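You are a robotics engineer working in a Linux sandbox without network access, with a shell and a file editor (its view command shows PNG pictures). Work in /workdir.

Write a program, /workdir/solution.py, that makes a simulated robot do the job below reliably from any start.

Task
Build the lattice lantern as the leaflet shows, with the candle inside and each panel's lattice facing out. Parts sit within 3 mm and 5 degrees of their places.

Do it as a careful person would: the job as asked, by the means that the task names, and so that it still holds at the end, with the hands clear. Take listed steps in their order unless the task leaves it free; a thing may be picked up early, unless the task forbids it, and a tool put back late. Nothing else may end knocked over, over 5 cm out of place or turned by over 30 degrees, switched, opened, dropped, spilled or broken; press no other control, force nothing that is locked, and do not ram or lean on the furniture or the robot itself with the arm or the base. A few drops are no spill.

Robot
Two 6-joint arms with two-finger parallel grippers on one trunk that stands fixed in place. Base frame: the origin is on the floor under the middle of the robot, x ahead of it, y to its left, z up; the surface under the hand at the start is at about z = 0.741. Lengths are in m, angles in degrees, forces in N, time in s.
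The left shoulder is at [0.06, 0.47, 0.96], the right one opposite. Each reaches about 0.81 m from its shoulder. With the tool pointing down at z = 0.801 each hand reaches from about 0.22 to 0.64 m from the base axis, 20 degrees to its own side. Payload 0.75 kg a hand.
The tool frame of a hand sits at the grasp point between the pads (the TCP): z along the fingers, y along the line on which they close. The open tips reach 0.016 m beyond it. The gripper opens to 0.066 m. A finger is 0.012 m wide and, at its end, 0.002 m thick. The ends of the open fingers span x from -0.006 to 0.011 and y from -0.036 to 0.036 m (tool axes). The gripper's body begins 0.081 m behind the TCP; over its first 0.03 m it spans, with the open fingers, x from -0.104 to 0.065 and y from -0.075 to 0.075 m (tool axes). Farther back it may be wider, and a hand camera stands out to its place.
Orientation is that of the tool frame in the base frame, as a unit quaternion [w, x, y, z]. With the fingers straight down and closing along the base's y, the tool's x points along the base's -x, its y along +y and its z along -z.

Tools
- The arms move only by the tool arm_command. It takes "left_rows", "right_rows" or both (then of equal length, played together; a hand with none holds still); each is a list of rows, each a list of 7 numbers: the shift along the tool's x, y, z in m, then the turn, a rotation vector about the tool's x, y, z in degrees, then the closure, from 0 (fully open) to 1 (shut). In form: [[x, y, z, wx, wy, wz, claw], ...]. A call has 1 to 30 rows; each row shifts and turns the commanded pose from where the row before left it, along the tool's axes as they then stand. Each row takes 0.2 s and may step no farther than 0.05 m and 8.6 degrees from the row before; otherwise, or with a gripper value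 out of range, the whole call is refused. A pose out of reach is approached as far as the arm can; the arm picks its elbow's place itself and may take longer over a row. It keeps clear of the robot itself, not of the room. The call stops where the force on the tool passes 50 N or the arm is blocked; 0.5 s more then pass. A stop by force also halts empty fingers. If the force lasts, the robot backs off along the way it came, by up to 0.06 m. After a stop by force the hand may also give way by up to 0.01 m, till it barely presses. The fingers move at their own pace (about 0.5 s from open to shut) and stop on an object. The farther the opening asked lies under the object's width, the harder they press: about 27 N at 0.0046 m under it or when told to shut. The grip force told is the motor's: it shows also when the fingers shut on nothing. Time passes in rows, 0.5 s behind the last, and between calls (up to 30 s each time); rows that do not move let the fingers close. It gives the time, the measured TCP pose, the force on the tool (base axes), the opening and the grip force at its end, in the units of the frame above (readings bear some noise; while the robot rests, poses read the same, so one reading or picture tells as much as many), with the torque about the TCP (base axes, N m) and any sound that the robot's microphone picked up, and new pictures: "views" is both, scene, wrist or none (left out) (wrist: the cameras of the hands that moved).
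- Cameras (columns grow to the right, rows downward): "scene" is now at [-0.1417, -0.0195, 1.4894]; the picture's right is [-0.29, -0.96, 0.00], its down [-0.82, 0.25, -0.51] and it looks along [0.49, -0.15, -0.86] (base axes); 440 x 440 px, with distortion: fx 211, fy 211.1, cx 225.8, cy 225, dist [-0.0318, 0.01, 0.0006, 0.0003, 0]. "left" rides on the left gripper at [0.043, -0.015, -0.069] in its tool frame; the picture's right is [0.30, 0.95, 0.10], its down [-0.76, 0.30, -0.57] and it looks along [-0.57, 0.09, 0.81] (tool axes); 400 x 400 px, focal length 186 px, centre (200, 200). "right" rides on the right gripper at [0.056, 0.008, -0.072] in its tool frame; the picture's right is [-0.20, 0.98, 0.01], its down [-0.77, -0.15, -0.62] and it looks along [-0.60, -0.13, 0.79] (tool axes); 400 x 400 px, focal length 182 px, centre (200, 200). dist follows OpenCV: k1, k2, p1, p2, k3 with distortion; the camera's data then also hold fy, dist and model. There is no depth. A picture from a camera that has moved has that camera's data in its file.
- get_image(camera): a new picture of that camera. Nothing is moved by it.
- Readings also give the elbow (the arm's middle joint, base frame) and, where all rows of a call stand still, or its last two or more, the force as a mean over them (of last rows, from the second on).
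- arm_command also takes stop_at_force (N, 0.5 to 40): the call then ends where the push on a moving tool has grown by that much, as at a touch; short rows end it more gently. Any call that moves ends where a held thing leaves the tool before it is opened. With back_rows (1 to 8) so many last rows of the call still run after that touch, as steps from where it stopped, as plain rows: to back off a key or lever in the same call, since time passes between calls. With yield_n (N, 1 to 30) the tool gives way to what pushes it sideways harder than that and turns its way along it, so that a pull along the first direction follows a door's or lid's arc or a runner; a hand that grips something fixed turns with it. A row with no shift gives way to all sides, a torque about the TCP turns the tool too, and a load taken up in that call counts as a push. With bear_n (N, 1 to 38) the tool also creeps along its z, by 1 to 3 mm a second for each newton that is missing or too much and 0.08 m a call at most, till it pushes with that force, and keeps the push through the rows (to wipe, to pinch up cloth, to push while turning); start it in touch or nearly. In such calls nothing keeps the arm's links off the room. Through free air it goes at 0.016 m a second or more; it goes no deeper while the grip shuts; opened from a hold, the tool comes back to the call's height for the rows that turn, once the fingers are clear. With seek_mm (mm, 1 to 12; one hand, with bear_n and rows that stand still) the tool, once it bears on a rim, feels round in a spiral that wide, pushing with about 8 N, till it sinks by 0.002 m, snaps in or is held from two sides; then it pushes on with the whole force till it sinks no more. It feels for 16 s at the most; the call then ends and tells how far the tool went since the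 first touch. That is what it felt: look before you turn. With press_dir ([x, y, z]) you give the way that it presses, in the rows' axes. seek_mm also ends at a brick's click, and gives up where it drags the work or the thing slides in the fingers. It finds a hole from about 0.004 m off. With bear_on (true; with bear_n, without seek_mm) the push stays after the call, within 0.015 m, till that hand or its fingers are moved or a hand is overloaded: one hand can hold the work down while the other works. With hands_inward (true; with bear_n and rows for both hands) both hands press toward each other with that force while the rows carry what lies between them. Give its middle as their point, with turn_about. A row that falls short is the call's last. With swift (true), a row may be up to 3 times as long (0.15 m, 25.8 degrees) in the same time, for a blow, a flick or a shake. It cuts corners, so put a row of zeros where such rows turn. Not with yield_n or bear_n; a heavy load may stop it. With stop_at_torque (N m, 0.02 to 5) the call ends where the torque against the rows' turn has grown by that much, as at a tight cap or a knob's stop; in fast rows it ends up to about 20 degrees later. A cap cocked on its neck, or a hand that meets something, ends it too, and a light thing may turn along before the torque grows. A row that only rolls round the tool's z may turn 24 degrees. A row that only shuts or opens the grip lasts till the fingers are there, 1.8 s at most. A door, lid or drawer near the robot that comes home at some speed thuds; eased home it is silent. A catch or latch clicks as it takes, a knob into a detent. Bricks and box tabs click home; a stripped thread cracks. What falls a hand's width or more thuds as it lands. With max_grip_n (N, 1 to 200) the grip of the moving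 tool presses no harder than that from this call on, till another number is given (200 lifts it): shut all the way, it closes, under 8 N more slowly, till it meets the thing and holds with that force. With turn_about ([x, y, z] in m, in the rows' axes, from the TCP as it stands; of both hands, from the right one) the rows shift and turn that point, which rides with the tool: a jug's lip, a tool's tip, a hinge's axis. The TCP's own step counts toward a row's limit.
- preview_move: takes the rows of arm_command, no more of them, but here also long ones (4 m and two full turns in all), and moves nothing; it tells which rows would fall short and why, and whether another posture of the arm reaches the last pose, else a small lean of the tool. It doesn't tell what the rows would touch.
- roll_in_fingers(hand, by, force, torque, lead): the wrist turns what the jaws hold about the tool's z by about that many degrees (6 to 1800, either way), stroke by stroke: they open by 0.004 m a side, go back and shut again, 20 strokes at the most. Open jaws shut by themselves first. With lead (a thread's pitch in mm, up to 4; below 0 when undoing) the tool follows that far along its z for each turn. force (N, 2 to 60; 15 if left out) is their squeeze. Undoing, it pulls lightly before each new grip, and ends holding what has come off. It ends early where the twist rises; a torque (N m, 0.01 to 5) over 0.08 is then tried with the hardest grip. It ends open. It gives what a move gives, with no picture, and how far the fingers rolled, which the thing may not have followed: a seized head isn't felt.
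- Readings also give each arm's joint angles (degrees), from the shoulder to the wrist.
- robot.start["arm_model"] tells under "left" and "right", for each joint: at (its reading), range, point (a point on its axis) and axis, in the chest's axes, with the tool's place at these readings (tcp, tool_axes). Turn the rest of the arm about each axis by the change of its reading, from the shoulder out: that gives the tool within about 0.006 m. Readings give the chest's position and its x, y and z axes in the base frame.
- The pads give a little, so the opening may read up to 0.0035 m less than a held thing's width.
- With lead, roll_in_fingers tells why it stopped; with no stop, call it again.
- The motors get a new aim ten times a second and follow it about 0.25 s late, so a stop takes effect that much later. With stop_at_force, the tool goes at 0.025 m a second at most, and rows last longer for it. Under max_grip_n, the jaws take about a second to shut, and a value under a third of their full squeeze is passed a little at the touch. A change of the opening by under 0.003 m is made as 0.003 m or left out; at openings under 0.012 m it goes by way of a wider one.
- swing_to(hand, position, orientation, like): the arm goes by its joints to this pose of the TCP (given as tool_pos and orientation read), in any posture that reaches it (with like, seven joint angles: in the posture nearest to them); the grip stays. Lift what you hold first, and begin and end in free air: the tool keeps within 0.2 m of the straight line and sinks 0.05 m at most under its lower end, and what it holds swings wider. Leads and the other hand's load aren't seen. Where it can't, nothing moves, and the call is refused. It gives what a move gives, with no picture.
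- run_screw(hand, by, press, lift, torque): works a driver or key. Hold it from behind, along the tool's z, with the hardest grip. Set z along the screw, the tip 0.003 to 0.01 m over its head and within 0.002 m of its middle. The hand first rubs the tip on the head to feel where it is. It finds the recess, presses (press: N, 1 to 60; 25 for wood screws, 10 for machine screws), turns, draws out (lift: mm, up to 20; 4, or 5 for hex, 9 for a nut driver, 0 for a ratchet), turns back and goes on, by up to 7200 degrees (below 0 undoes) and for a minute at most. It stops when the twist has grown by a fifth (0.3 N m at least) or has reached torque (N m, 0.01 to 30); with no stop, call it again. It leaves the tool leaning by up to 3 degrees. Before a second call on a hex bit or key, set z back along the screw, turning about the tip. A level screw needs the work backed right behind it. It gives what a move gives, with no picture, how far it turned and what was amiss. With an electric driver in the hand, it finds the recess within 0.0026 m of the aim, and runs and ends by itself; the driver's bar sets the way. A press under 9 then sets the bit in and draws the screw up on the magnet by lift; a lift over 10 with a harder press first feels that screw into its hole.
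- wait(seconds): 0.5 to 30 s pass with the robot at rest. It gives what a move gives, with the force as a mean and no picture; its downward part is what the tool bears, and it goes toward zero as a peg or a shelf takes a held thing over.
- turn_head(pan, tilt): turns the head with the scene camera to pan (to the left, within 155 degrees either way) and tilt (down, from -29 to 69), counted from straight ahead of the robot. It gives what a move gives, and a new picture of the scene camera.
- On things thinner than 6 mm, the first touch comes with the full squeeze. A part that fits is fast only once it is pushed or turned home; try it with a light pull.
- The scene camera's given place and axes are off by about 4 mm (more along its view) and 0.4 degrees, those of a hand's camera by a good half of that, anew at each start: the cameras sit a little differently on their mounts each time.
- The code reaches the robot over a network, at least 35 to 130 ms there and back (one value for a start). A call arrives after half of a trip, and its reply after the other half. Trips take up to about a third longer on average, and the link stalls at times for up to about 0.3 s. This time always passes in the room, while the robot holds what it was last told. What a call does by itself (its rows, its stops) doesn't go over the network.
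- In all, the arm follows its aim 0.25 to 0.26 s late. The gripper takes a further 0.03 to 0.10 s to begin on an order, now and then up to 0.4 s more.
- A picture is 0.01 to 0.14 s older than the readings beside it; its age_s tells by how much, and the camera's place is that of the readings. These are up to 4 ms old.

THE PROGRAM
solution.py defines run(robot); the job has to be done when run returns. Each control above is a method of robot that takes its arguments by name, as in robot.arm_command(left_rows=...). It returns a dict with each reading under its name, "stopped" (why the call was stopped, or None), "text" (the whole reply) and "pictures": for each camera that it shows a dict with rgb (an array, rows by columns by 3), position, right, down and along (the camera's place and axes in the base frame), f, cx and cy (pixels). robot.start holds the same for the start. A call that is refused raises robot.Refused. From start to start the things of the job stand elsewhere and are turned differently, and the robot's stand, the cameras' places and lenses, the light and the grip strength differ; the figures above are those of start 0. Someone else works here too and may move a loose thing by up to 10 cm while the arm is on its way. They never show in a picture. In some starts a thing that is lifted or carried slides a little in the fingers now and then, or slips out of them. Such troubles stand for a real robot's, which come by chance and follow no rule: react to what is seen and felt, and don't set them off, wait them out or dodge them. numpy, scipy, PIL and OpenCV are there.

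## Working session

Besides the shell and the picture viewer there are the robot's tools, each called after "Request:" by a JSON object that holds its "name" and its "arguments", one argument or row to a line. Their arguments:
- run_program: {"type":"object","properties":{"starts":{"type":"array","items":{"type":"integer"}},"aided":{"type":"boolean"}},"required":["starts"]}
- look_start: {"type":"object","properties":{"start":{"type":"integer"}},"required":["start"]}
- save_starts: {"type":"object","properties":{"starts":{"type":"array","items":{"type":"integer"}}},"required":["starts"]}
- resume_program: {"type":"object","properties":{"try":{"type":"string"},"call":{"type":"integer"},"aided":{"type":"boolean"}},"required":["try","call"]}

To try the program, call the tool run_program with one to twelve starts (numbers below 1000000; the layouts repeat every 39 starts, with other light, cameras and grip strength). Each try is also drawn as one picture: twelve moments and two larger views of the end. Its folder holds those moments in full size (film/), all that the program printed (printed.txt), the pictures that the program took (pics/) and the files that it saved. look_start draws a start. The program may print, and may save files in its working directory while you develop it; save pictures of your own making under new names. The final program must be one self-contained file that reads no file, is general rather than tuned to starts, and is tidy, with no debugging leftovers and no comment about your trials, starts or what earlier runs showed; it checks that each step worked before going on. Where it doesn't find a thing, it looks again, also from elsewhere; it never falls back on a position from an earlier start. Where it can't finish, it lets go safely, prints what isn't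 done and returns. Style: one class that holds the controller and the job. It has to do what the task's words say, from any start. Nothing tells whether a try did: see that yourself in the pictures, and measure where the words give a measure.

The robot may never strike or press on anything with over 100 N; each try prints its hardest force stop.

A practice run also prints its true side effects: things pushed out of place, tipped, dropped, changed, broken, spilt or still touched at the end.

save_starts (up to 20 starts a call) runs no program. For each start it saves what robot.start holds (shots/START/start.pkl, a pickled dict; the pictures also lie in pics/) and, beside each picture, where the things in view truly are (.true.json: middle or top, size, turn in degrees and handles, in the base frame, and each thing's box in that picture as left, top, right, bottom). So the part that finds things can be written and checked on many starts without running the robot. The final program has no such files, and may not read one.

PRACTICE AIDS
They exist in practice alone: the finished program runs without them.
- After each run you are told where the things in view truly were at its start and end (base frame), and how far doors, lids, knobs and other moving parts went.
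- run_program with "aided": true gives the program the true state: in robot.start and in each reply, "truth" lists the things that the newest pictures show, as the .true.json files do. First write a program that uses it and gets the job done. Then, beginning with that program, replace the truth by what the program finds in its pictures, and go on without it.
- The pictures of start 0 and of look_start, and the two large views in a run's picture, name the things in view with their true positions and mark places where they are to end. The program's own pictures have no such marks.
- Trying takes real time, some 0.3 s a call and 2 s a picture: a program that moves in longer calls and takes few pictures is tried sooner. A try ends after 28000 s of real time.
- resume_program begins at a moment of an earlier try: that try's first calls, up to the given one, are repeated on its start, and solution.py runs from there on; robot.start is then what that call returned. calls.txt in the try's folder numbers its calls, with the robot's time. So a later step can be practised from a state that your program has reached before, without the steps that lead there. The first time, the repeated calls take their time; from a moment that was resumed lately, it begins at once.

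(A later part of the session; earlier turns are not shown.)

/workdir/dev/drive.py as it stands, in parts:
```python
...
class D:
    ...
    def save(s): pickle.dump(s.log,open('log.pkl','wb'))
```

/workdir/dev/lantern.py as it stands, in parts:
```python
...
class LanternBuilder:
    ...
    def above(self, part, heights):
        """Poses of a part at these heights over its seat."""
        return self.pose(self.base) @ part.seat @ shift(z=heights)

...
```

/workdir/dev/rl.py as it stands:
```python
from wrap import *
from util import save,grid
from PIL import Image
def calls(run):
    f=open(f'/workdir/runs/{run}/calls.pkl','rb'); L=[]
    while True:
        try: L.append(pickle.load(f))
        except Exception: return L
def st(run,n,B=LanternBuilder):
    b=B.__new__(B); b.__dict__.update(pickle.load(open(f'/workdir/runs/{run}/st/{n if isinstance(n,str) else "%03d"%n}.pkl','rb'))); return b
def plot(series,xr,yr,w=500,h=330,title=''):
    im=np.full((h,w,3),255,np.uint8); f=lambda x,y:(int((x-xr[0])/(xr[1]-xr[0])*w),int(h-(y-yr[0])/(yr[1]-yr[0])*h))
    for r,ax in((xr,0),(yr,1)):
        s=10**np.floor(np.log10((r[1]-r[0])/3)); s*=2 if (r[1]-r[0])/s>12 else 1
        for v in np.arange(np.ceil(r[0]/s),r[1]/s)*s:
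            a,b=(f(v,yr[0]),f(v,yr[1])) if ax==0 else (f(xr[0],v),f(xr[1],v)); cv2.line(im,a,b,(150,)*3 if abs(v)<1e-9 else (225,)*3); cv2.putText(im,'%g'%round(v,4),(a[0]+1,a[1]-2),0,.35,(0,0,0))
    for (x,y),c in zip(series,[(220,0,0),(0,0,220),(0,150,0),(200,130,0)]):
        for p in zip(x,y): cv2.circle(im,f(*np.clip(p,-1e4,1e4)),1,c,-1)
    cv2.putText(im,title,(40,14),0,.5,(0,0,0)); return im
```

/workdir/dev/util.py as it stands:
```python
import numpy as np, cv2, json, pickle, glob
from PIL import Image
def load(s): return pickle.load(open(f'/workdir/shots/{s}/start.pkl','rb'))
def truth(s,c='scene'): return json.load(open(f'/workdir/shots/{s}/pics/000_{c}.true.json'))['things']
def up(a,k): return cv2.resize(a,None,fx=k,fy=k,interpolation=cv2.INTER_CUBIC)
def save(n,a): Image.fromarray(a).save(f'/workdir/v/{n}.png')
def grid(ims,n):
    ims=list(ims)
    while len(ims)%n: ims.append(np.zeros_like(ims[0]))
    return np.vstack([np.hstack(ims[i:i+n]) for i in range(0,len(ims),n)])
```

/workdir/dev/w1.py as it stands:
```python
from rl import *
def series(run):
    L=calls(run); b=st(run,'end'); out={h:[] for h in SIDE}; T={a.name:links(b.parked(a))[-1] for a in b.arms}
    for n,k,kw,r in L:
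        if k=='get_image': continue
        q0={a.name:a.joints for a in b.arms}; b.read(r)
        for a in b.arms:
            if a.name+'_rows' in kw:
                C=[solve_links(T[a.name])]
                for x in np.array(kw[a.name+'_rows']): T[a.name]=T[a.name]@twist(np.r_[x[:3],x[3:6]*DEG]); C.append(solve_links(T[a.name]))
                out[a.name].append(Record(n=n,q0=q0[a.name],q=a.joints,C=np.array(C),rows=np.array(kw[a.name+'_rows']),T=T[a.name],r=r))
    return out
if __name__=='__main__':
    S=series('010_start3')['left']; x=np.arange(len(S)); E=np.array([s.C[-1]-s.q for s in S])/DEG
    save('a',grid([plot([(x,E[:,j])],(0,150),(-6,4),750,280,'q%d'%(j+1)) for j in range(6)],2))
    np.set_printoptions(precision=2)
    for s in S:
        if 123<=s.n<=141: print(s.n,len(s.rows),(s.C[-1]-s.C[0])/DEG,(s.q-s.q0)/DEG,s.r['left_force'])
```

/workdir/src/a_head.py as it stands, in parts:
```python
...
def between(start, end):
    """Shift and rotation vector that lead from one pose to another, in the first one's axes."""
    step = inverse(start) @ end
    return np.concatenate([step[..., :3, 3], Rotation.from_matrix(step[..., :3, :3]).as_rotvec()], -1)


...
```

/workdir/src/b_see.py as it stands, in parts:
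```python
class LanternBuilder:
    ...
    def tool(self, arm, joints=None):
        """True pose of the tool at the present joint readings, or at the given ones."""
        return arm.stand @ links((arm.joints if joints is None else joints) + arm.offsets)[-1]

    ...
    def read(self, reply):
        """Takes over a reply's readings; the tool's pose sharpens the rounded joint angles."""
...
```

Request:
{"name": "run_program", "arguments": {
  "starts": [2,4,6,7,9,33]
}}

```text
start 2: the program ran to its end; ended at 2190 s after 1099 calls; force stops 0; side effects: none; picture: runs/014_start2/film.png
truly, at the start (base frame, m): lantern base middle [0.439, 0.037, 0.755], turned 111.0 degrees; grooved post middle [0.533, 0.254, 0.832], turned -91.0 degrees; grooved post middle [0.607, 0.269, 0.832], turned 12.0 degrees; grooved post middle [0.549, 0.18, 0.832], turned 179.0 degrees; grooved post middle [0.622, 0.196, 0.832], turned -77.0 degrees; lattice panel middle [0.378, -0.18, 0.812], turned 91.0 degrees; lattice panel middle [0.438, -0.179, 0.812], turned 91.0 degrees; lattice panel middle [0.497, -0.178, 0.812], turned 91.0 degrees; lattice panel middle [0.557, -0.177, 0.812], turned 91.0 degrees; battery candle middle [0.297, -0.172, 0.763], turned -155.0 degrees; top rail middle [0.524, -0.308, 0.75], turned 14.0 degrees; top rail middle [0.452, 0.292, 0.75], turned 54.0 degrees; dark handle bar middle [0.34, 0.335, 0.755], turned -105.0 degrees; post holder middle [0.578, 0.225, 0.758], turned -78.0 degrees; panel holder middle [0.468, -0.179, 0.758], turned -89.0 degrees
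truly, at the end (base frame, m): lantern base middle [0.44, 0.037, 0.755], turned 111.0 degrees; grooved post middle [0.512, 0.005, 0.825], turned 111.0 degrees; grooved post middle [0.408, -0.035, 0.825], turned 21.0 degrees; grooved post middle [0.472, 0.109, 0.825], turned -159.0 degrees; grooved post middle [0.368, 0.07, 0.825], turned -69.0 degrees; lattice panel middle [0.492, 0.057, 0.825], turned 111.0 degrees; lattice panel middle [0.388, 0.017, 0.825], turned -69.0 degrees; lattice panel middle [0.459, -0.014, 0.825], turned 21.0 degrees; lattice panel middle [0.42, 0.089, 0.825], turned -159.0 degrees; battery candle middle [0.44, 0.038, 0.781], turned -59.0 degrees; top rail middle [0.46, -0.015, 0.892], turned -159.0 degrees; top rail middle [0.42, 0.089, 0.892], turned 21.0 degrees; dark handle bar middle [0.44, 0.038, 0.9], turned -69.0 degrees; candleholder middle [0.393, -0.471, 0.766], turned -88.0 degrees; candleholder middle [0.545, -0.52, 0.772], turned -135.0 degrees; display tray left wall middle [0.394, -0.632, 0.744], turned to -0.0 degrees (shut 90.0, open 0.0)
truly, parts that move: display tray left wall turns from 90 (shut) to 0 (open) degrees: -0 at the start, -0 to -0 on the way, -0 at the end; display tray left ear turns from 90 (shut) to 0 (open) degrees: -0 at the start, -0 to -0 on the way, -0 at the end
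230 Trouble: post 4 does not find its way in
446 Trouble: post 3 does not find its way in
597 Trouble: post 1 does not find its way in
fitted 12

start 4: the program ran to its end; ended at 1456 s after 679 calls; force stops 0; side effects: none; picture: runs/014_start4/film.png
truly, at the start (base frame, m): lantern base middle [0.448, 0.095, 0.744], turned -11.0 degrees; grooved post middle [0.357, 0.308, 0.814], turned -16.0 degrees; grooved post middle [0.421, 0.286, 0.814], turned -12.0 degrees; grooved post middle [0.336, 0.244, 0.814], turned 78.0 degrees; grooved post middle [0.4, 0.223, 0.814], turned 58.0 degrees; lattice panel middle [0.338, -0.163, 0.796], turned 95.0 degrees; lattice panel middle [0.392, -0.159, 0.796], turned 95.0 degrees; lattice panel middle [0.446, -0.154, 0.796], turned 95.0 degrees; lattice panel middle [0.5, -0.149, 0.796], turned 95.0 degrees; battery candle middle [0.277, -0.149, 0.752], turned 75.0 degrees; top rail middle [0.508, 0.347, 0.74], turned 110.0 degrees; top rail middle [0.388, -0.318, 0.74], turned -157.0 degrees; dark handle bar middle [0.248, 0.035, 0.744], turned -88.0 degrees; post holder middle [0.379, 0.265, 0.747], turned -108.0 degrees; panel holder middle [0.419, -0.156, 0.747], turned -85.0 degrees; leaflet middle [0.71, 0.16, 0.858], turned -98.0 degrees
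truly, at the end (base frame, m): lantern base middle [0.437, 0.018, 0.744], turned -15.0 degrees; grooved post middle [0.401, 0.08, 0.808], turned -105.0 degrees; grooved post middle [0.473, -0.043, 0.808], turned 76.0 degrees; grooved post middle [0.498, 0.054, 0.808], turned 166.0 degrees; grooved post middle [0.376, -0.017, 0.808], turned -15.0 degrees; lattice panel middle [0.45, 0.067, 0.807], turned 165.0 degrees; lattice panel middle [0.388, 0.032, 0.807], turned -105.0 degrees; lattice panel middle [0.425, -0.03, 0.807], turned -15.0 degrees; lattice panel middle [0.486, 0.006, 0.807], turned 76.0 degrees; battery candle middle [0.436, 0.018, 0.768], turned 99.0 degrees; top rail middle [0.485, 0.006, 0.868], turned 75.0 degrees; top rail middle [0.388, 0.031, 0.868], turned 75.0 degrees; dark handle bar middle [0.437, 0.018, 0.875], turned 165.0 degrees; candleholder middle [0.391, -0.428, 0.762], turned 14.0 degrees; candleholder middle [0.286, -0.526, 0.755], turned -110.0 degrees; post holder middle [0.376, 0.267, 0.747], turned -108.0 degrees
truly, parts that move: display tray left ear turns from 90 (shut) to 0 (open) degrees: -0 at the start, -0 to -0 on the way, -0 at the end
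51 Trouble: base 1 is not where it was
fitted 12

start 6: the program ran to its end; ended at 1568 s after 716 calls; force stops 0; side effects: none; picture: runs/014_start6/film.png
truly, at the start (base frame, m): lantern base middle [0.458, 0.054, 0.758], turned -73.0 degrees; grooved post middle [0.467, 0.309, 0.83], turned 74.0 degrees; grooved post middle [0.534, 0.291, 0.83], turned -16.0 degrees; grooved post middle [0.448, 0.242, 0.83], turned -92.0 degrees; grooved post middle [0.515, 0.223, 0.83], turned -92.0 degrees; lattice panel middle [0.419, -0.139, 0.811], turned 74.0 degrees; lattice panel middle [0.473, -0.154, 0.811], turned 74.0 degrees; lattice panel middle [0.527, -0.17, 0.811], turned 74.0 degrees; lattice panel middle [0.58, -0.185, 0.811], turned 74.0 degrees; battery candle middle [0.3, -0.039, 0.766], turned 69.0 degrees; top rail middle [0.469, -0.287, 0.754], turned 8.0 degrees; top rail middle [0.322, 0.308, 0.754], turned -95.0 degrees; dark handle bar middle [0.386, 0.279, 0.758], turned -86.0 degrees; panel holder middle [0.5, -0.162, 0.761], turned -106.0 degrees; post holder middle [0.491, 0.266, 0.761], turned -106.0 degrees
truly, at the end (base frame, m): lantern base middle [0.458, 0.049, 0.758], turned -71.0 degrees; grooved post middle [0.392, 0.082, 0.824], turned -71.0 degrees; grooved post middle [0.425, -0.016, 0.824], turned 19.0 degrees; grooved post middle [0.524, 0.017, 0.824], turned 109.0 degrees; grooved post middle [0.49, 0.115, 0.824], turned -161.0 degrees; lattice panel middle [0.409, 0.032, 0.823], turned -71.0 degrees; lattice panel middle [0.507, 0.065, 0.823], turned 109.0 degrees; lattice panel middle [0.441, 0.099, 0.823], turned -161.0 degrees; lattice panel middle [0.474, 0.0, 0.823], turned 19.0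 degrees; battery candle middle [0.457, 0.049, 0.783], turned 175.0 degrees; top rail middle [0.474, 0.0, 0.886], turned -161.0 degrees; top rail middle [0.441, 0.098, 0.886], turned -161.0 degrees; dark handle bar middle [0.458, 0.049, 0.894], turned -71.0 degrees; candleholder middle [0.363, -0.502, 0.77], turned -68.0 degrees; candleholder middle [0.498, -0.425, 0.77], turned -94.0 degrees; display tray left wall middle [0.451, -0.574, 0.749], turned to -0.0 degrees (shut 90.0, open 0.0)
truly, parts that move: display tray left wall turns from 90 (shut) to 0 (open) degrees: -0 at the start, -0 to -0 on the way, -0 at the end; display tray left ear turns from 90 (shut) to 0 (open) degrees: -0 at the start, -0 to -0 on the way, -0 at the end
fitted 12

start 7: the program ran to its end; ended at 1398 s after 647 calls; force stops 0; side effects: none; picture: runs/014_start7/film.png
truly, at the start (base frame, m): lantern base middle [0.398, 0.089, 0.743], turned -160.0 degrees; grooved post middle [0.423, 0.325, 0.815], turned -23.0 degrees; grooved post middle [0.493, 0.314, 0.815], turned -176.0 degrees; grooved post middle [0.412, 0.256, 0.815], turned 171.0 degrees; grooved post middle [0.481, 0.244, 0.815], turned -99.0 degrees; lattice panel middle [0.353, -0.157, 0.797], turned 107.0 degrees; lattice panel middle [0.407, -0.14, 0.797], turned 107.0 degrees; lattice panel middle [0.461, -0.124, 0.797], turned 107.0 degrees; lattice panel middle [0.514, -0.107, 0.797], turned 107.0 degrees; battery candle middle [0.548, 0.075, 0.751], turned 42.0 degrees; top rail middle [0.308, 0.37, 0.739], turned -94.0 degrees; top rail middle [0.373, -0.345, 0.739], turned 67.0 degrees; dark handle bar middle [0.421, 0.402, 0.743], turned 179.0 degrees; post holder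 middle [0.452, 0.285, 0.746], turned -99.0 degrees; panel holder middle [0.434, -0.132, 0.746], turned -73.0 degrees; leaflet middle [0.716, 0.074, 0.87], turned -86.0 degrees
truly, at the end (base frame, m): lantern base middle [0.357, 0.027, 0.743], turned -160.0 degrees; grooved post middle [0.29, 0.058, 0.809], turned -70.0 degrees; grooved post middle [0.388, 0.094, 0.809], turned -160.0 degrees; grooved post middle [0.326, -0.04, 0.809], turned 20.0 degrees; grooved post middle [0.424, -0.004, 0.809], turned 110.0 degrees; lattice panel middle [0.339, 0.076, 0.809], turned -160.0 degrees; lattice panel middle [0.406, 0.045, 0.809], turned 110.0 degrees; lattice panel middle [0.308, 0.009, 0.809], turned -70.0 degrees; lattice panel middle [0.375, -0.022, 0.809], turned 20.0 degrees; battery candle middle [0.356, 0.027, 0.768], turned -68.0 degrees; top rail middle [0.406, 0.045, 0.871], turned 110.0 degrees; top rail middle [0.308, 0.009, 0.871], turned 110.0 degrees; dark handle bar middle [0.357, 0.027, 0.879], turned 20.0 degrees; candleholder middle [0.319, -0.512, 0.757], turned -85.0 degrees; candleholder middle [0.422, -0.514, 0.757], turned -120.0 degrees; post holder middle [0.452, 0.284, 0.746], turned -97.0 degrees
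truly, parts that move: display tray left wall turns from 90 (shut) to 0 (open) degrees: -0 at the start, -0 to -0 on the way, -0 at the end; display tray left ear turns from 90 (shut) to 0 (open) degrees: -0 at the start, -0 to -0 on the way, -0 at the end
fitted 12

start 9: the program ran to its end; ended at 1510 s after 649 calls; force stops 0; side effects: none; picture: runs/014_start9/film.png
truly, at the start (base frame, m): lantern base middle [0.514, 0.143, 0.752], turned -85.0 degrees; grooved post middle [0.487, 0.352, 0.824], turned 94.0 degrees; grooved post middle [0.556, 0.357, 0.824], turned -88.0 degrees; grooved post middle [0.493, 0.283, 0.824], turned -78.0 degrees; grooved post middle [0.562, 0.288, 0.824], turned 18.0 degrees; lattice panel middle [0.404, -0.14, 0.805], turned 96.0 degrees; lattice panel middle [0.459, -0.134, 0.805], turned -85.0 degrees; lattice panel middle [0.514, -0.129, 0.805], turned 96.0 degrees; lattice panel middle [0.57, -0.124, 0.805], turned 96.0 degrees; battery candle middle [0.346, 0.195, 0.76], turned 162.0 degrees; top rail middle [0.319, 0.311, 0.748], turned -63.0 degrees; top rail middle [0.345, 0.043, 0.748], turned -116.0 degrees; dark handle bar middle [0.557, -0.031, 0.752], turned -8.0 degrees; post holder middle [0.525, 0.32, 0.755], turned -86.0 degrees; panel holder middle [0.487, -0.132, 0.755], turned -84.0 degrees; leaflet middle [0.778, 0.189, 0.866], turned -91.0 degrees
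truly, at the end (base frame, m): lantern base middle [0.511, 0.141, 0.752], turned -86.0 degrees; grooved post middle [0.566, 0.093, 0.818], turned 94.0 degrees; grooved post middle [0.559, 0.196, 0.818], turned -176.0 degrees; grooved post middle [0.456, 0.188, 0.818], turned -87.0 degrees; grooved post middle [0.463, 0.086, 0.818], turned 4.0 degrees; lattice panel middle [0.563, 0.144, 0.817], turned 94.0 degrees; lattice panel middle [0.514, 0.089, 0.817], turned 4.0 degrees; lattice panel middle [0.459, 0.137, 0.817], turned -87.0 degrees; top rail middle [0.514, 0.089, 0.879], turned -176.0 degrees; top rail middle [0.507, 0.192, 0.879], turned -176.0 degrees; dark handle bar middle [0.545, -0.005, 0.747], turned -29.0 degrees; candleholder middle [0.476, -0.505, 0.763], turned -50.0 degrees; post holder middle [0.52, 0.318, 0.755], turned -81.0 degrees; display tray left wall middle [0.499, -0.568, 0.743], turned to -0.0 degrees (shut 90.0, open 0.0); candleholder middle [0.584, -0.479, 0.763], turned -103.0 degrees
truly, parts that move: display tray left wall turns from 90 (shut) to 0 (open) degrees: -0 at the start, -0 to -0 on the way, -0 at the end
605 Trouble: the left arm was stopped: stopped in row 6 (left hand): the held thing left the tool; the commanded pose is now the measured one
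605 Trouble: handle 1 has slipped out of the fingers
612 Trouble: handle 1 cannot be brought to a seat
616 Trouble: handle 1 cannot be brought to a seat
620 Trouble: handle 1 cannot be brought to a seat
624 Trouble: handle 1 cannot be brought to a seat
628 Trouble: handle 1 cannot be brought to a seat
632 Trouble: handle 1 cannot be brought to a seat
636 Trouble: handle 1 cannot be brought to a seat
640 Trouble: handle 1 cannot be brought to a seat
644 Trouble: handle 1 cannot be brought to a seat
648 Trouble: handle 1 cannot be brought to a seat
649 Not fitted: handle 1
fitted 11

start 33: the program ran to its end; ended at 1564 s after 747 calls; force stops 0; side effects: none; picture: runs/014_start33/film.png
truly, at the start (base frame, m): lantern base middle [0.369, -0.072, 0.753], turned 80.0 degrees; grooved post middle [0.531, 0.189, 0.825], turned 170.0 degrees; grooved post middle [0.601, 0.192, 0.825], turned 3.0 degrees; grooved post middle [0.535, 0.118, 0.825], turned 86.0 degrees; grooved post middle [0.605, 0.122, 0.825], turned -179.0 degrees; lattice panel middle [0.354, -0.221, 0.807], turned 77.0 degrees; lattice panel middle [0.409, -0.233, 0.807], turned 77.0 degrees; lattice panel middle [0.464, -0.245, 0.807], turned 77.0 degrees; lattice panel middle [0.519, -0.258, 0.807], turned 77.0 degrees; battery candle middle [0.52, -0.015, 0.761], turned -175.0 degrees; top rail middle [0.402, -0.352, 0.749], turned -33.0 degrees; top rail middle [0.448, 0.301, 0.749], turned 156.0 degrees; dark handle bar middle [0.417, 0.099, 0.753], turned 90.0 degrees; panel holder middle [0.437, -0.239, 0.756], turned -103.0 degrees; post holder middle [0.568, 0.155, 0.756], turned -87.0 degrees
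truly, at the end (base frame, m): lantern base middle [0.369, -0.074, 0.753], turned 80.0 degrees; grooved post middle [0.43, -0.032, 0.819], turned 170.0 degrees; grooved post middle [0.308, -0.117, 0.819], turned -10.0 degrees; grooved post middle [0.411, -0.135, 0.819], turned 80.0 degrees; grooved post middle [0.327, -0.014, 0.819], turned -100.0 degrees; lattice panel middle [0.42, -0.083, 0.819], turned 80.0 degrees; lattice panel middle [0.379, -0.023, 0.819], turned 170.0 degrees; lattice panel middle [0.36, -0.126, 0.819], turned -10.0 degrees; lattice panel middle [0.318, -0.065, 0.819], turned -100.0 degrees; battery candle middle [0.369, -0.074, 0.778], turned 125.0 degrees; top rail middle [0.421, -0.084, 0.882], turned -100.0 degrees; top rail middle [0.318, -0.065, 0.882], turned -100.0 degrees; dark handle bar middle [0.369, -0.075, 0.89], turned 170.0 degrees; candleholder middle [0.345, -0.533, 0.764], turned -92.0 degrees; candleholder middle [0.416, -0.601, 0.764], turned -104.0 degrees; panel holder middle [0.437, -0.239, 0.756], turned -103.0 degrees
154 Trouble: post 3 sticks on its way down
fitted 12
```

```bash
cd /workdir/runs; grep -n 'step handle' 014_start9/log.txt | head -2; awk '$1>=585 && $1<=616' 014_start9/log.txt | cut -c1-330; for s in 2 4 6 7 9 33; do echo $s $(grep LEDGE 014_start$s/log.txt | awk '{printf "%s%s:%s ",substr($3,1,2),$4,$6}') $(tail -1 014_start$s/log.txt); done; grep -h slide 014*/log.txt
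```

```text
309:584 === step handle cpu=59 s=0.9889 z=0.7409
317:605 === step handle cpu=60 s=0.9889 z=0.7410
590   refit handle 1 0.50 [-0.  -0.3  0.   0.   0.   0. ]
591  pick handle 1 left tilt 48 [29.7  0.  14.9] skew 0
595    confirm handle 1 0.56 [561.8 -29.6] 172.3
603   closed w=10.8 [ 0.8 -0.6  0.3  0.1 -0.3  0.2]
604  insert handle 1 left [  0.    0.  134.5]
605    !! arm_command stopped in row 6 (left hand): the held thing left the tool; the commanded pose is now the measured one ["left joints allow a turn about the tool's z of: [250.0, -90.0]", 'stopped in row 6 (left hand): the held thing left the tool; the commanded pose is now the measured one']
605 PRINT Trouble: the left arm was stopped: stopped in row 6 (left hand): the held thing left the tool; the commanded pose is now the measured one
605 === step handle cpu=60 s=0.9889 z=0.7410
605 PRINT Trouble: handle 1 has slipped out of the fingers
605 === step handle cpu=60 s=0.9889 z=0.7410
608   detect handle 1 scene 0.19 [545.7 -14.3]
608   detect handle 1 scene 0.23 [541.5 -20.1]
608   detect handle 1 scene 0.14 [535.4  -7.8]
608   detect handle 1 scene 0.31 [553.7  -0.8]
612   refit handle 1 0.54 [ 2.7  0.  -5.4  0.  -1.  -0. ]
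612 PRINT Trouble: handle 1 cannot be brought to a seat
612 === step handle cpu=63 s=0.9889 z=0.7410
616   refit handle 1 0.55 [ 0.  0.  0.  0. -0.  0.]
616 PRINT Trouble: handle 1 cannot be brought to a seat
616 === step handle cpu=63 s=0.9889 z=0.7410
2 ca5:1 po12:14 po12:9 po12:14 po12:1 po12:14 po12:2 po12:6 pa121:1 pa110:1 pa121:3 pa110:2 pa121:1 pa110:1 pa121:1 pa110:1 ra12:1 ra12:1 ha5:2 1099 END fitted 12 cpu 103
4 ca5:2 po12:5 po12:1 po12:3 po12:1 pa121:1 pa110:3 pa121:1 pa110:2 pa121:1 pa110:1 pa121:1 pa110:1 ra12:1 ra12:5 ha5:2 679 END fitted 12 cpu 78
6 ca5:1 po12:1 po12:1 po12:1 po12:1 pa121:1 pa110:2 pa121:1 pa110:1 pa121:1 pa110:1 pa121:1 pa110:2 ra12:1 ra12:1 ha5:11 716 END fitted 12 cpu 69
7 ca5:1 po12:1 po12:3 po12:1 po12:3 pa121:1 pa110:1 pa121:1 pa110:1 pa121:1 pa110:1 pa121:1 pa110:1 ra12:1 ra12:1 ha5:4 647 END fitted 12 cpu 71
9 ca5:1 po12:1 po12:1 po12:1 po12:1 pa121:1 pa110:1 pa121:1 pa110:2 pa121:2 pa110:1 pa121:1 pa110:1 ra12:1 ra12:1 649 END fitted 11 cpu 69
33 ca5:1 po12:3 po12:4 po12:3 po12:2 po12:7 pa121:1 pa110:1 pa121:1 pa110:2 pa121:1 pa110:2 pa121:1 pa110:2 ra12:1 ra12:2 ha5:3 747 END fitted 12 cpu 78
46  slide base 1 left [448.5  94.8] [362.9  -2.8] 15
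44  slide base 1 left [395.4  86.1] [353.8  23.3] 0
```

View /workdir/runs/014_start9/film.png

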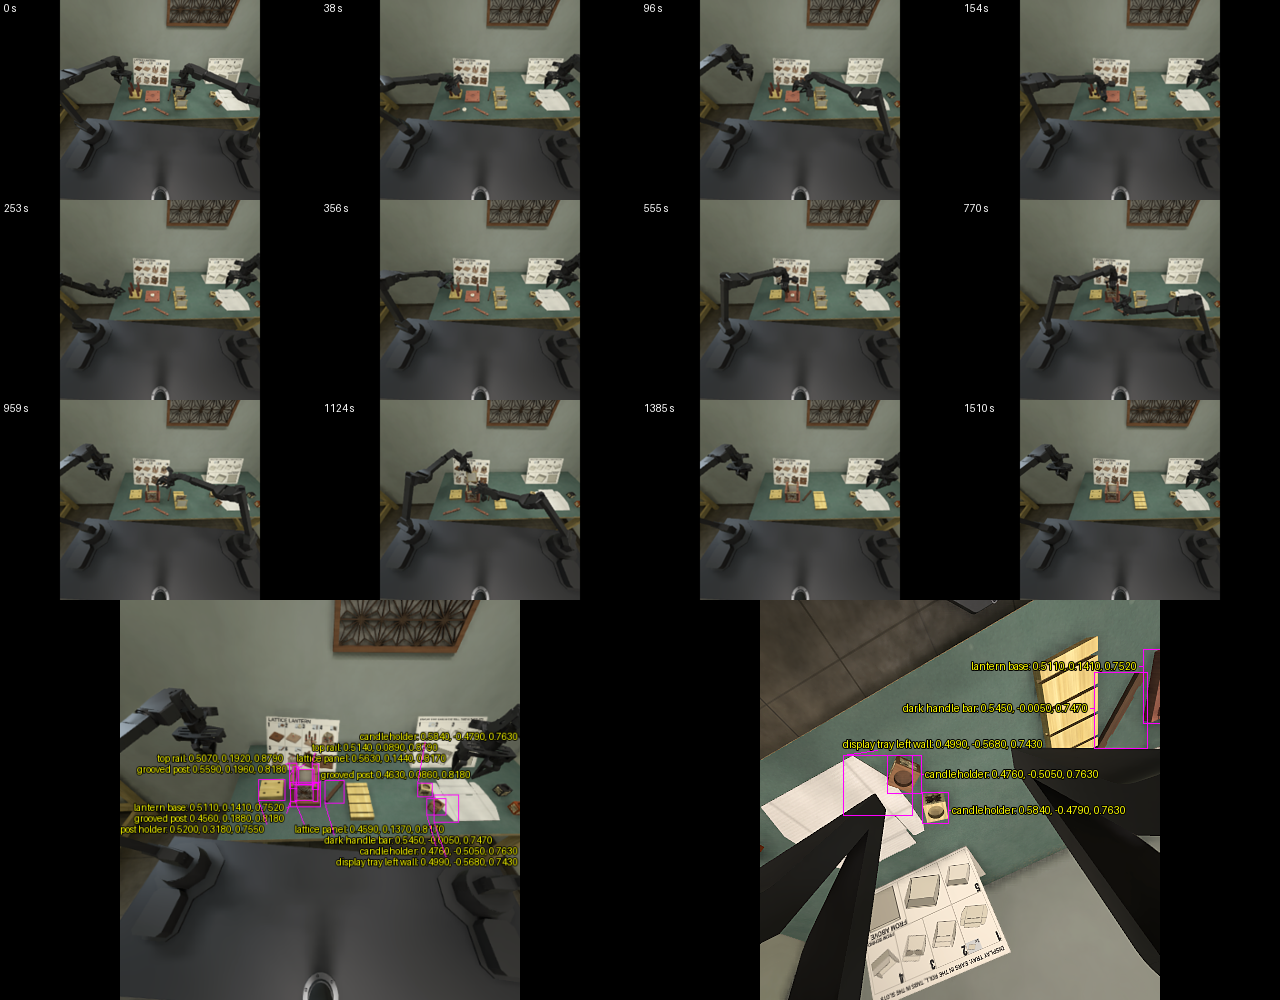

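```bash
cd /workdir/dev; python - <<'EOF'
from rl import *
L=calls('014_start9')
for n,k,kw,r in L[601:606]:
    print(n,k,len(kw.get('left_rows',[])),r['clock'],r['left_tool_pos'],r['left_width'],r['left_grasp_force'],r['left_force'])
print(L[604][3]['text'][-500:])
print(np.array(L[604][2]['left_rows'])[:8]*[1000,1000,1000,1,1,1,1])
EOF
cd ../runs; awk '$1>=40 && $1<=66' 014_start4/log.txt | cut -c1-150; echo; awk '$1>=115 && $1<=200' 014_start2/log.txt | grep -v 'low  1[0-9]\.' | cut -c1-150
```

```text
602 arm_command 5 1370.9 [0.5193, -0.0293, 0.7657] 0.0278 0.1 [6.7, -9.4, -5.4]
603 arm_command 5 1372.7 [0.5191, -0.0297, 0.7657] 0.0108 33.2 [7.1, -10.8, 0.1]
604 arm_command 7 1374.7 [0.5177, -0.0288, 0.795] 0.0108 33.1 [8.9, -13.6, -7.2]
605 arm_command 30 1376.8 [0.5274, -0.0383, 0.8937] 0.0 25.6 [-5.8, 10.8, 0.5]
606 arm_command 9 1379.2 [0.5256, -0.0402, 1.0114] 0.0 25.9 [-1.2, 2.0, -6.0]
orce: [2.3, 0.6, 3.2]
right_wrist_torque: [-0.01, 0.27, 0.01]
right_width: 0.066
right_grasp_force: 0.0
right_joint angles: [9.4, -11.4, 0.0, 97.2, 0.0, 93.0, 9.4]
right_elbow: [0.0592, -0.4701, 1.266]
left joints allow a turn about the tool's z of: [250.0, -90.0]
chest position: [-0.0001, -0.0001, 0.96]
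chest axes: [[1.0, 0.0, 0.0], [0.0, 1.0, 0.0], [0.0, 0.0, 1.0]]
head pan, tilt: [4.2, 50.1]
stopped in row 6 (left hand): the held thing left the tool; the commanded pose is now the measured one
[[-19.9  -4.2 -12.8   1.   -1.3  -1.1   1. ]
 [-19.9  -4.2 -12.8   1.   -1.3  -1.1   1. ]
 [-19.9  -4.2 -12.8   1.   -1.3  -1.1   1. ]
 [-19.9  -4.2 -12.8   1.   -1.3  -1.1   1. ]
 [ -1.3   2.2   1.3  -0.2  -0.   -0.1   1. ]
 [-10.4  18.   -2.9  -0.9   3.1   3.5   1. ]
 [ -8.3  17.7  -4.6  -0.2   3.1   3.5   1. ]
 [ -6.2  17.1  -6.2   0.4   3.    3.5   1. ]]
46 === step candle cpu=8 s=0.9626 z=0.7338
46  slide base 1 left [448.5  94.8] [362.9  -2.8] 15
48  pick base 1 left tilt 0 [  0.  -45.4  21.3] skew 0
51    missed left base 1:1
51    confirm base 1 -0.01 [448.6  94.8] 168.5
51 PRINT Trouble: base 1 is not where it was
51 === step candle cpu=9 s=0.9625 z=0.7339
55   detect base 1 scene 0.29 [434.4  17.6]
60   refit base 1 0.56 [-2.1 -1.1  0.   0.   0.  90.2]
65   refit candle 1 0.66 [ 0.1 -0.1  0.   0.   0.  -0.6]
65  pick candle 1 right tilt 12 [ 0.   0.  12.8] skew 0

117   refit post 4 0.48 [-0.2 -0.1  0.1 -0.1  0.  -0.1]
117    confirm base 1 0.58 [443.4  37.3] 111.0 now [ 2.2 -0.6 17.2 -0.4 -0.4 -0.5]
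124       peck 8.3 [-1.5  0.3 12.9 -0.2  0.4 -0.2]
127   refit post 4 0.49 [-0.  -0.3 -0.  -0.2 -0.   0. ]
127    confirm base 1 0.58 [443.4  37.4] 110.9 now [ 0.1  0.3 20.7 -0.2 -0.1  0.4]
131       peck 8.3 [-1.6 -0.2 12.7  0.2  0.3  0.2]
134   refit post 4 0.48 [ 0.3 -0.   0.3  0.  -0.1 -0.4]
134    confirm base 1 0.59 [443.4  37.4] 111.0 now [ 1.3  0.  17.5  0.5 -0.2 -0.3]
137       peck 8.3 [-0.8 -0.  12.8 -0.   0.1 -0.2]
140   refit post 4 0.48 [ 0.8  0.   0.5  0.  -0.5 -0.3]
140    confirm base 1 0.59 [443.2  37.6] 111.1 now [ 1.2 -1.3 17.9  0.1 -0.7  0.7]
144       peck 8.3 [-0.8 -1.4 12.6 -0.1  0.2  0.1]
147   refit post 4 0.48 [-0.1 -0.1 -0.5 -0.1  0.1 -0.4]
147    confirm base 1 0.60 [443.2  37.7] 111.1 now [ 1.5 -0.8 17.9  0.2 -0.3  0.1]
152       peck 8.3 [-2.7 -1.2 13.   0.   0.4  0.2]
155   refit post 4 0.48 [ 0.1 -0.5 -0.  -0.2 -0.  -0.3]
155    confirm base 1 0.60 [443.3  37.7] 111.1 now [ 0.9 -0.1 17.7  0.1  0.1  0.2]
158       peck 8.3 [-4.1 -0.9 13.   0.   0.7  0.3]
161   refit post 4 0.47 [ 0.3  0.2 -0.6 -0.  -0.2 -0.7]
161    confirm base 1 0.59 [443.3  37.6] 111.1 now [ 1.3  0.  16.4  0.2 -0.6  0.3]
166       peck 8.3 [-1.  -0.9 12.  -0.  -0.  -0.1]
169   refit post 4 0.46 [ 1.  -0.8 -0.  -0.4 -0.3 -0.3]
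169    confirm base 1 0.59 [443.3  37.7] 111.1 now [ 1.2 -1.6 17.  -0.1 -0.7 -0.4]
171       peck 8.3 [-2.6 -0.3 13.1 -0.1  0.6  0. ]
174   refit post 4 0.47 [ 0.8 -0.2 -0.1 -0.  -0.5 -0.3]
174    confirm base 1 0.59 [443.3  37.6] 111.1 now [ 2.7  0.8 15.6  0.  -0.6  0.1]
182       peck 8.3 [-0.   1.6 12.9  0.2 -0.  -0.1]
185   refit post 4 0.47 [-0.1  1.9  0.2  0.9  0.  -0.1]
185    confirm base 1 0.60 [443.3  37.7] 111.1 now [ 2.8  4.2 15.4  1.5 -0.5  0.4]
191       peck 8.3 [-1.8  0.3 12.4 -0.3  0.3 -0.1]
194   refit post 4 0.46 [ 0.9 -1.8  0.8 -0.7 -0.4 -0.3]
194    confirm base 1 0.59 [443.3  37.6] 111.1 now [ 1.7 -0.4 15.3 -0.6 -0.6 -0. ]
200       peck 8.3 [-2.1 -1.8 13.1 -0.1  0.6  0.1]
```

```bash
cd /workdir/dev; cat > x1.py <<'EOF'
from w1 import *
import sys
np.set_printoptions(precision=2)
def dirs(S):
    d=np.zeros(6); out=[]
    for s in S:
        for x in np.diff(s.C,axis=0): d=np.where(abs(x)>.015*DEG,np.sign(x),d)
        out.append(d)
    return np.array(out)
if __name__=='__main__':
  for run in sys.argv[1:]:
    for h,S in series(run).items():
        E=np.array([s.C[-1]-s.q for s in S])/DEG; D=dirs(S)
        small=np.array([0<abs(s.q-s.q0).max()<3*DEG and abs(s.rows[:,:6]).max()>0 and len(s.rows)<30 for s in S]); ok=small[1:]&small[:-1]
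        dE,dD=np.diff(E,axis=0)[ok],np.diff(D,axis=0)[ok]
        F=np.array([np.median((dE[:,j]/np.where(dD[:,j],dD[:,j],1))[dD[:,j]!=0]) for j in range(6)])
        print(run,h[0],ok.sum(),F,'res',1.48*np.median(abs(dE-dD*F),0))
EOF
python x1.py 014_start{2,4,6,7,33}
```

```text
014_start2 l 414 [0.1  1.15 0.36 0.13 0.17 0.14] res [0.07 0.18 0.3  0.18 0.27 0.24]
014_start2 r 43 [0.14 1.16 0.24 0.08 0.15 0.15] res [0.06 0.11 0.28 0.15 0.27 0.16]
014_start4 l 101 [0.14 1.2  0.33 0.1  0.14 0.14] res [0.05 0.19 0.28 0.21 0.32 0.17]
014_start4 r 75 [0.1  1.15 0.25 0.09 0.09 0.11] res [0.05 0.16 0.19 0.2  0.3  0.2 ]
014_start6 l 155 [0.11 1.11 0.31 0.11 0.12 0.14] res [0.07 0.19 0.23 0.16 0.25 0.23]
014_start6 r 33 [0.09 1.17 0.51 0.12 0.27 0.12] res [0.09 0.13 0.2  0.21 0.2  0.2 ]
014_start7 l 122 [0.09 1.1  0.27 0.11 0.1  0.1 ] res [0.08 0.2  0.27 0.16 0.3  0.17]
014_start7 r 33 [0.11 1.12 0.09 0.1  0.05 0.14] res [0.09 0.14 0.21 0.21 0.27 0.12]
014_start33 l 160 [0.11 1.19 0.34 0.1  0.09 0.11] res [0.06 0.2  0.38 0.22 0.29 0.24]
014_start33 r 64 [0.12 1.05 0.36 0.07 0.16 0.09] res [0.08 0.18 0.29 0.1  0.28 0.16]
```

```bash
cd /workdir/dev; cat > x2.py <<'EOF'
from x1 import *
run,h,a,z=sys.argv[1],sys.argv[2],int(sys.argv[3]),int(sys.argv[4])
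S=series(run)[h]; D=dirs(S); have=sorted(int(f[-7:-4]) for f in glob.glob(f'/workdir/runs/{run}/st/[0-9][0-9][0-9].pkl'))
for s,d in zip(S,D):
    if a<=s.n<=z:
        b=st(run,min(n for n in have if n>s.n)); arm=b.arms[h=='right']; p=arm.part; G=b.above(p,0)
        print(s.n,'%2d'%len(s.rows),np.round(between(G,b.tool(arm,s.q)@p.local)*U,1),'E',(s.C[-1]-s.q-SAG-d*FRICTION)/DEG,''.join('+' if x>0 else '-' for x in d))
print(arm.joints/DEG)
EOF
python x2.py 014_start2 left 118 172
```

```text
118  5 [ 1.3  0.9 14.5  0.3 -0.3 -0.2] E [ 0.   -0.28 -0.27  0.   -0.41 -0.31] +++---
119  6 [-1.8 -0.7 17.9 -0.1  0.4  0.3] E [ 0.04 -0.13 -0.37 -0.03  0.08 -0.01] --++--
120  6 [-1.9 -0.6 17.9 -0.3  0.3 -0. ] E [ 0.12 -0.01 -0.53 -0.1   0.45 -0.1 ] -+-+++
121  5 [-1.3 -0.6 19.1  0.   0.3 -0. ] E [ 0.02  0.01 -0.25  0.11  0.29 -0.23] ++--+-
122  5 [ 2.1 -0.  13.9  0.1 -0.7 -0.1] E [ 0.05 -0.65  0.56 -0.23 -0.53 -0.02] -+++--
123  6 [-0.6 -0.  17.  -0.1  0.2  0.1] E [ 0.08 -0.29 -0.07 -0.12  0.11 -0.  ] --+--+
124 17 [-1.5  0.3 12.9 -0.2  0.4 -0.2] E [ 0.13  0.12 -0.08 -0.09  0.07 -0.12] -++--+
125  6 [ 0.   0.6 21.1 -0.1 -0.  -0.2] E [ 0.13 -0.25  0.12 -0.17 -0.18 -0.07] ---++-
128  6 [-1.5 -0.7 19.   0.1  0.3  0.3] E [ 0.05 -0.36  0.61 -0.08 -0.31  0.25] ++---+
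129  6 [ 0.4  0.2 14.4 -0.2 -0.1 -0.2] E [ 0.16 -0.23 -0.17 -0.22  0.26 -0.08] --++-+
130  6 [ 0.6  0.3 15.7  0.1 -0.1 -0.1] E [ 0.1  -0.25 -0.22 -0.11  0.23 -0.18] ++--+-
131 11 [-1.6 -0.2 12.7  0.2  0.3  0.2] E [ 0.04 -0.2   0.48  0.04 -0.23  0.16] +++--+
132  6 [ 1.  -0.4 17.   0.3 -0.1  0.1] E [-0.06 -0.46 -0.28  0.11  0.26 -0.28] +--++-
135  5 [ 0.5  0.2 19.6 -0.  -0.2  0.1] E [ 0.03 -0.43  0.36 -0.15 -0.45  0.06] --++--
136  5 [-0.7 -0.3 17.5  0.   0.1  0.1] E [-0.   -0.44  0.34 -0.04 -0.27  0.  ] +-+--+
137 17 [-0.8 -0.  12.8 -0.   0.1 -0.2] E [-0.02 -0.41  1.09 -0.01 -1.04 -0.09] +++--+
138  6 [ 0.7 -1.6 17.3 -0.  -0.2  0.2] E [-0.1  -0.76  0.49 -0.19 -0.26  0.15] +--++-
141  5 [-1.   0.3 18.1 -0.  -0.  -0.3] E [-0.02 -0.95  1.2  -0.17 -0.78 -0.02] +-+--+
142  5 [-1.1  0.4 18.3 -0.1  0.3 -0.1] E [ 0.   -0.68  0.83 -0.06 -0.45 -0.13] +-+---
143  6 [-0.  -0.3 17.  -0.1  0.2 -0. ] E [-0.04 -0.36  0.16  0.    0.06 -0.32] ++-++-
144 11 [-0.8 -1.4 12.6 -0.1  0.2  0.1] E [-0.11 -0.34  0.9  -0.09 -0.52 -0.12] +++--+
145  6 [ 1.5 -0.9 18.3  0.2 -0.3  0.1] E [-0.18 -0.72  0.63 -0.02 -0.43 -0.21] +--++-
148  5 [-1.2  1.7 18.1 -0.1  0.   0. ] E [ 0.11 -0.59  0.68 -0.21 -0.41  0.14] --+--+
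149  6 [ 0.9  0.1 13.1 -0.1 -0.1 -0. ] E [ 0.07 -0.48 -0.28 -0.2   0.35 -0.16] +++--+
150  5 [ 0.1  0.4 18.4 -0.  -0.  -0.2] E [ 0.1  -0.43  0.11 -0.2  -0.11 -0.2 ] ++--+-
151  5 [ 0.   0.2 18.6  0.1  0.   0. ] E [ 0.04 -0.37  0.24 -0.09 -0.3  -0.17] +++---
152 10 [-2.7 -1.2 13.   0.   0.4  0.2] E [-0.03 -0.53  1.25 -0.02 -0.75  0.14] +++--+
153  6 [ 0.7  0.2 17.8  0.2  0.2  0.1] E [-0.08 -0.11 -0.78  0.24  0.49 -0.4 ] +--++-
156  6 [-1.1 -1.3 19.7 -0.3  0.2 -0.1] E [-0.01 -0.1  -0.2  -0.04  0.19 -0.39] -+-+++
157  5 [-0.4  0.2 17.8  0.1  0.   0. ] E [-0.03 -0.2   0.04  0.06 -0.02 -0.3 ] +++---
158  9 [-4.1 -0.9 13.   0.   0.7  0.3] E [-0.06 -0.3   0.87  0.25 -0.11 -0.03] +++--+
159  6 [ 0.6 -0.6 16.4  0.  -0.3  0.1] E [-0.03 -0.61  0.2  -0.1  -0.01 -0.23] +--++-
162  5 [ 0.3 -0.3 18.5 -0.1 -0.   0.2] E [-0.01 -0.38  0.23 -0.24 -0.16  0.05] +-+--+
163  6 [-1.4  0.5 18.1  0.1  0.3  0.1] E [-0.03 -0.29  0.11  0.04  0.09  0.03] +++--+
164  5 [-0.4 -1.2 18.  -0.2  0.  -0. ] E [-0.04 -0.41  0.53 -0.18 -0.17  0.03] ++-+++
165  6 [ 0.6 -0.5 18.  -0.  -0.1 -0.1] E [-0.07 -0.4   0.72 -0.23 -0.48  0.02] +-+--+
166 17 [-1.  -0.9 12.  -0.  -0.  -0.1] E [ 0.13 -0.7   1.95 -0.33 -1.39  0.2 ] -++--+
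167  6 [ 0.1 -1.1 16.8  0.1 -0.3 -0.1] E [ 0.11 -1.2   1.69 -0.3  -0.95  0.03] ---++-
170  5 [ 0.3  0.2 17.6  0.  -0.  -0.1] E [ 0.11 -0.86  1.33 -0.24 -0.9  -0.06] --+--+
171 17 [-2.6 -0.3 13.1 -0.1  0.6  0. ] E [ 0.08 -0.41  1.16 -0.01 -0.57 -0.14] -++--+
172  6 [ 1.9  0.7 15.9  0.2 -0.1  0.3] E [ 0.08 -0.61  0.08 -0.13 -0.04 -0.04] ---++-
[ -41.46   49.48   46.48  -14.59   63.31 -144.74]
```

```bash
cd /workdir/dev; cat > x3.py <<'EOF'
from rl import *
import re,sys
def pecks(run):
    out=[]; cur=[]; lines=open(f'/workdir/runs/{run}/log.txt').read().split('\n')
    for l in lines:
        if ' peck ' in l: cur.append(np.r_[np.array(re.search(r'\[(.*)\]',l).group(1).split(),float),0])
        if 'LEDGE' in l:
            w=l.split()
            if cur and int(w[-1])<14: cur[-1][-1]=1
            out+=[(w[2]+w[3],c) for c in cur]; cur=[]
    return out
if __name__=='__main__':
    runs=[os.path.basename(r) for a in sys.argv[1:] for r in glob.glob('/workdir/runs/'+a)]; ims=[]
    for title,sel in(('post s2',lambda r,k:k=='post12' and r.endswith('t2')),('post',lambda r,k:k=='post12' and not r.endswith('t2')),('handle',lambda r,k:k=='handle5'),('panel',lambda r,k:k=='panel110')):
        P=np.array([c for r in runs for k,c in pecks(r) if sel(r,k)])
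        if len(P): ims.append(plot([P[P[:,6]==0,:2].T,P[P[:,6]==1,:2].T],(-4,4),(-4,4),330,330,title))
    save('a',grid(ims,4))
EOF
python x3.py '014*'; cd ../runs;  awk '$1>=128 && $1<=160' 014_start33/log.txt | cut -c1-150; grep -A70 'insert handle' 014_start6/log.txt | grep -v 'low  1[0-9]\.' | cut -c1-120 | head -50
```

```text
129       peck 7.6 [-0.5  0.9 12.   0.2  0.3  0.1]
130       low  19.1 [ 2.3  0.3 16.5  0.2 -0.5  0.3]
132   refit post 3 0.40 [ 0.5 -0.4 -0.6 -0.2 -0.1  0.6]
132    confirm base 1 0.59 [368.3 -70.3] 80.4 now [ 2.6  0.4 16.4  0.3 -0.6  0.5]
139       peck 7.6 [-0.1 -0.8  9.4 -0.1  0.6  0. ]
141   refit post 3 0.43 [ 0.1 -0.4 -0.8 -0.2 -0.2  1.1]
141    confirm base 1 0.59 [368.3 -70.2] 80.4 now [ 0.3 -0.7  9.   0.2  0.4  1.6]
141   LEDGE post 12 pecks 3
142       low  -1.0 [-1.5 -1.7 10.1 -0.3  0.5  0.4]
143       low  13.1 [ 1.2 -0.1 11.6 -0.1 -0.2  0. ]
145   refit post 3 0.42 [ 0.5 -0.4 -0.3 -0.4 -0.3  0.1]
145    confirm base 1 0.59 [368.9 -70.9] 80.2 now [ 2.4  0.5 11.5  0.1 -0.4 -0.6]
146       low  -1.0 [-1.5 -1.   6.7 -0.3  0.3 -0.1]
147       low  9.7 [-0.7  0.4 11.5  0.  -0.  -0. ]
149   refit post 3 0.42 [ 0.5  0.1 -0.5 -0.4 -0.3  0.5]
149    confirm base 1 0.58 [368.  -70.3] 79.6 now [ 0.1 -0.7 11.5  0.1 -0.4  1. ]
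150       low  -1.0 [-3.1 -2.4 11.5 -0.3  0.8  0.2]
151       low  14.5 [ 0.3  0.5 13.3  0.2  0.  -0.2]
153   refit post 3 0.41 [ 0.  -0.7 -0.2 -0.5  0.1 -0.3]
153    confirm base 1 0.59 [368.  -70.3] 79.6 now [ 0.6  0.1 13.   0.6 -0.  -1.3]
154       low  30.1 [ 0.2  0.1 30.9  0.2  0.1 -0.2]
154 PRINT Trouble: post 3 sticks on its way down
154 === step post cpu=27 s=1.0063 z=0.7406
154  insert post 3 left [ 52.3 -52.3  10.1]
159    missed right post 3:1
160   refit post 3 0.40 [-0.6  1.1  1.1 -0.5  0.3 -1. ]
160    confirm base 1 0.56 [368.3 -70.2] 79.6 now [-1.5  5.6 38.4 -0.1  0.7 -0.6]
629  insert handle 1 left [  0.    0.  135.2]
636   refit handle 1 0.47 [-0.2  0.1  0.9  0.1  0.   0.1]
636    confirm base 1 0.53 [458.1  46.5] 108.3 now [-0.6 -2.8 22.5 -0.6  0.2  0.1]
639   refit handle 1 0.46 [-0.1  0.4 -0.1  1.4 -0.1  0.2]
639    confirm base 1 0.54 [458.   46.5] 108.3 now [ 0.3  0.2  8.1  0.3 -0.3  0.2]
644       peck 0.5 [-1.2 -0.6  5.9 -0.   0.2  0.1]
647   refit handle 1 0.46 [-0.   0.5 -0.1  0.8 -0.2  0.2]
647    confirm base 1 0.52 [458.2  46.3] 108.3 now [ 0.3  0.6 10.8  0.2 -0.6 -0.2]
651       peck 0.5 [-1.1  0.5  6.5 -0.2  0.3 -0.1]
654   refit handle 1 0.49 [ 0.3  0.4 -0.4  1.  -0.2  0.2]
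654    confirm base 1 0.52 [458.1  46.4] 108.3 now [ 0.3  1.4 12.3  0.2 -0.3 -0.3]
656       peck 0.5 [-1.1  0.1  5.1  0.1  0.4  0.3]
659   refit handle 1 0.47 [-0.3  0.4 -0.2  1.  -0.1  0.1]
659    confirm base 1 0.53 [458.4  46.3] 108.3 now [-0.7 -0.2 12.7  0.1  0.1 -0.1]
663       peck 0.5 [-1.5  1.   3.7  0.1  0.4  0. ]
666   refit handle 1 0.46 [ 0.7  0.2  0.1  0.9 -2.9  0.3]
666    confirm base 1 0.52 [458.1  46.4] 108.3 now [-0.2  0.9 12.2  0.3 -2.9  0.1]
669       peck 0.5 [0.1 0.4 4.3 0.1 0.3 0.2]
672   refit handle 1 0.46 [ 0.   0.4 -0.2  0.9 -0.9  0.1]
672    confirm base 1 0.50 [458.1  46.4] 108.3 now [ 0.9 -0.  10.1 -0.2 -1.  -0. ]
676       peck 0.5 [-2.4 -1.2  6.2 -0.3  1.   0.3]
679   refit handle 1 0.45 [ 0.3  0.5 -0.   1.3 -1.   0.1]
679    confirm base 1 0.51 [458.1  46.2] 108.4 now [ 2.3 -0.1 10.  -0.4 -1.  -0.1]
681       peck 0.5 [-1.5 -0.8  6.2 -0.1  0.4  0.3]
684   refit handle 1 0.45 [ 0.4  0.3 -0.2  1.  -0.3  0.1]
684    confirm base 1 0.51 [458.2  46.3] 108.4 now [ 0.  -0.1  9.5 -0.6 -0.6  0.2]
688       peck 0.5 [-1.6 -2.3  6.4 -0.2  0.6  0.3]
691   refit handle 1 0.46 [ 0.3  0.8 -0.1  1.8 -0.6 -0. ]
691    confirm base 1 0.51 [458.3  46.2] 108.4 now [ 0.6 -1.1 13.3  1.2 -0.8  0. ]
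693       peck 0.5 [-3.1  1.1  6.4 -0.4  0.7 -0.2]
696   refit handle 1 0.47 [-0.1  0.1  0.1  0.9 -1.   0. ]
696    confirm base 1 0.50 [458.1  46.3] 108.4 now [-0.1  2.5  7.3 -0.4 -1.1 -0.1]
699       peck 0.5 [-2.2 -1.1  6.7 -0.3  0.5 -0.1]
702   refit handle 1 0.47 [ 0.3  0.8  0.1  1.5 -0.3  0.1]
702    confirm base 1 0.51 [458.3  46. ] 108.4 now [-0.5 -0.2 12.7  0.6 -0.4 -0.3]
705       peck 0.5 [-0.4  1.3  3.5  0.   0.5 -0.2]
707    missed left rail 2:1
707   refit handle 1 0.47 [ 0.7  0.3 -0.4  1.2 -0.7 -0.1]
707    confirm base 1 0.49 [457.4  45.8] 108.3 now [-0.1  0.   3.4 -0.4 -0.4 -0.4]
707   LEDGE handle 5 pecks 11
708       low  -1.0 [-0.8 -1.1  2.9 -0.1  0.   0.2]
709       low  -1.0 [-2.  -1.6  1.1 -0.   0.8  0.2]
713  check handle 1
713   refit handle 1 0.47 [-0.2  0.3  0.7  0.5  0.1  0.2]
713  placed handle 1
716 END fitted 12 cpu 69
```

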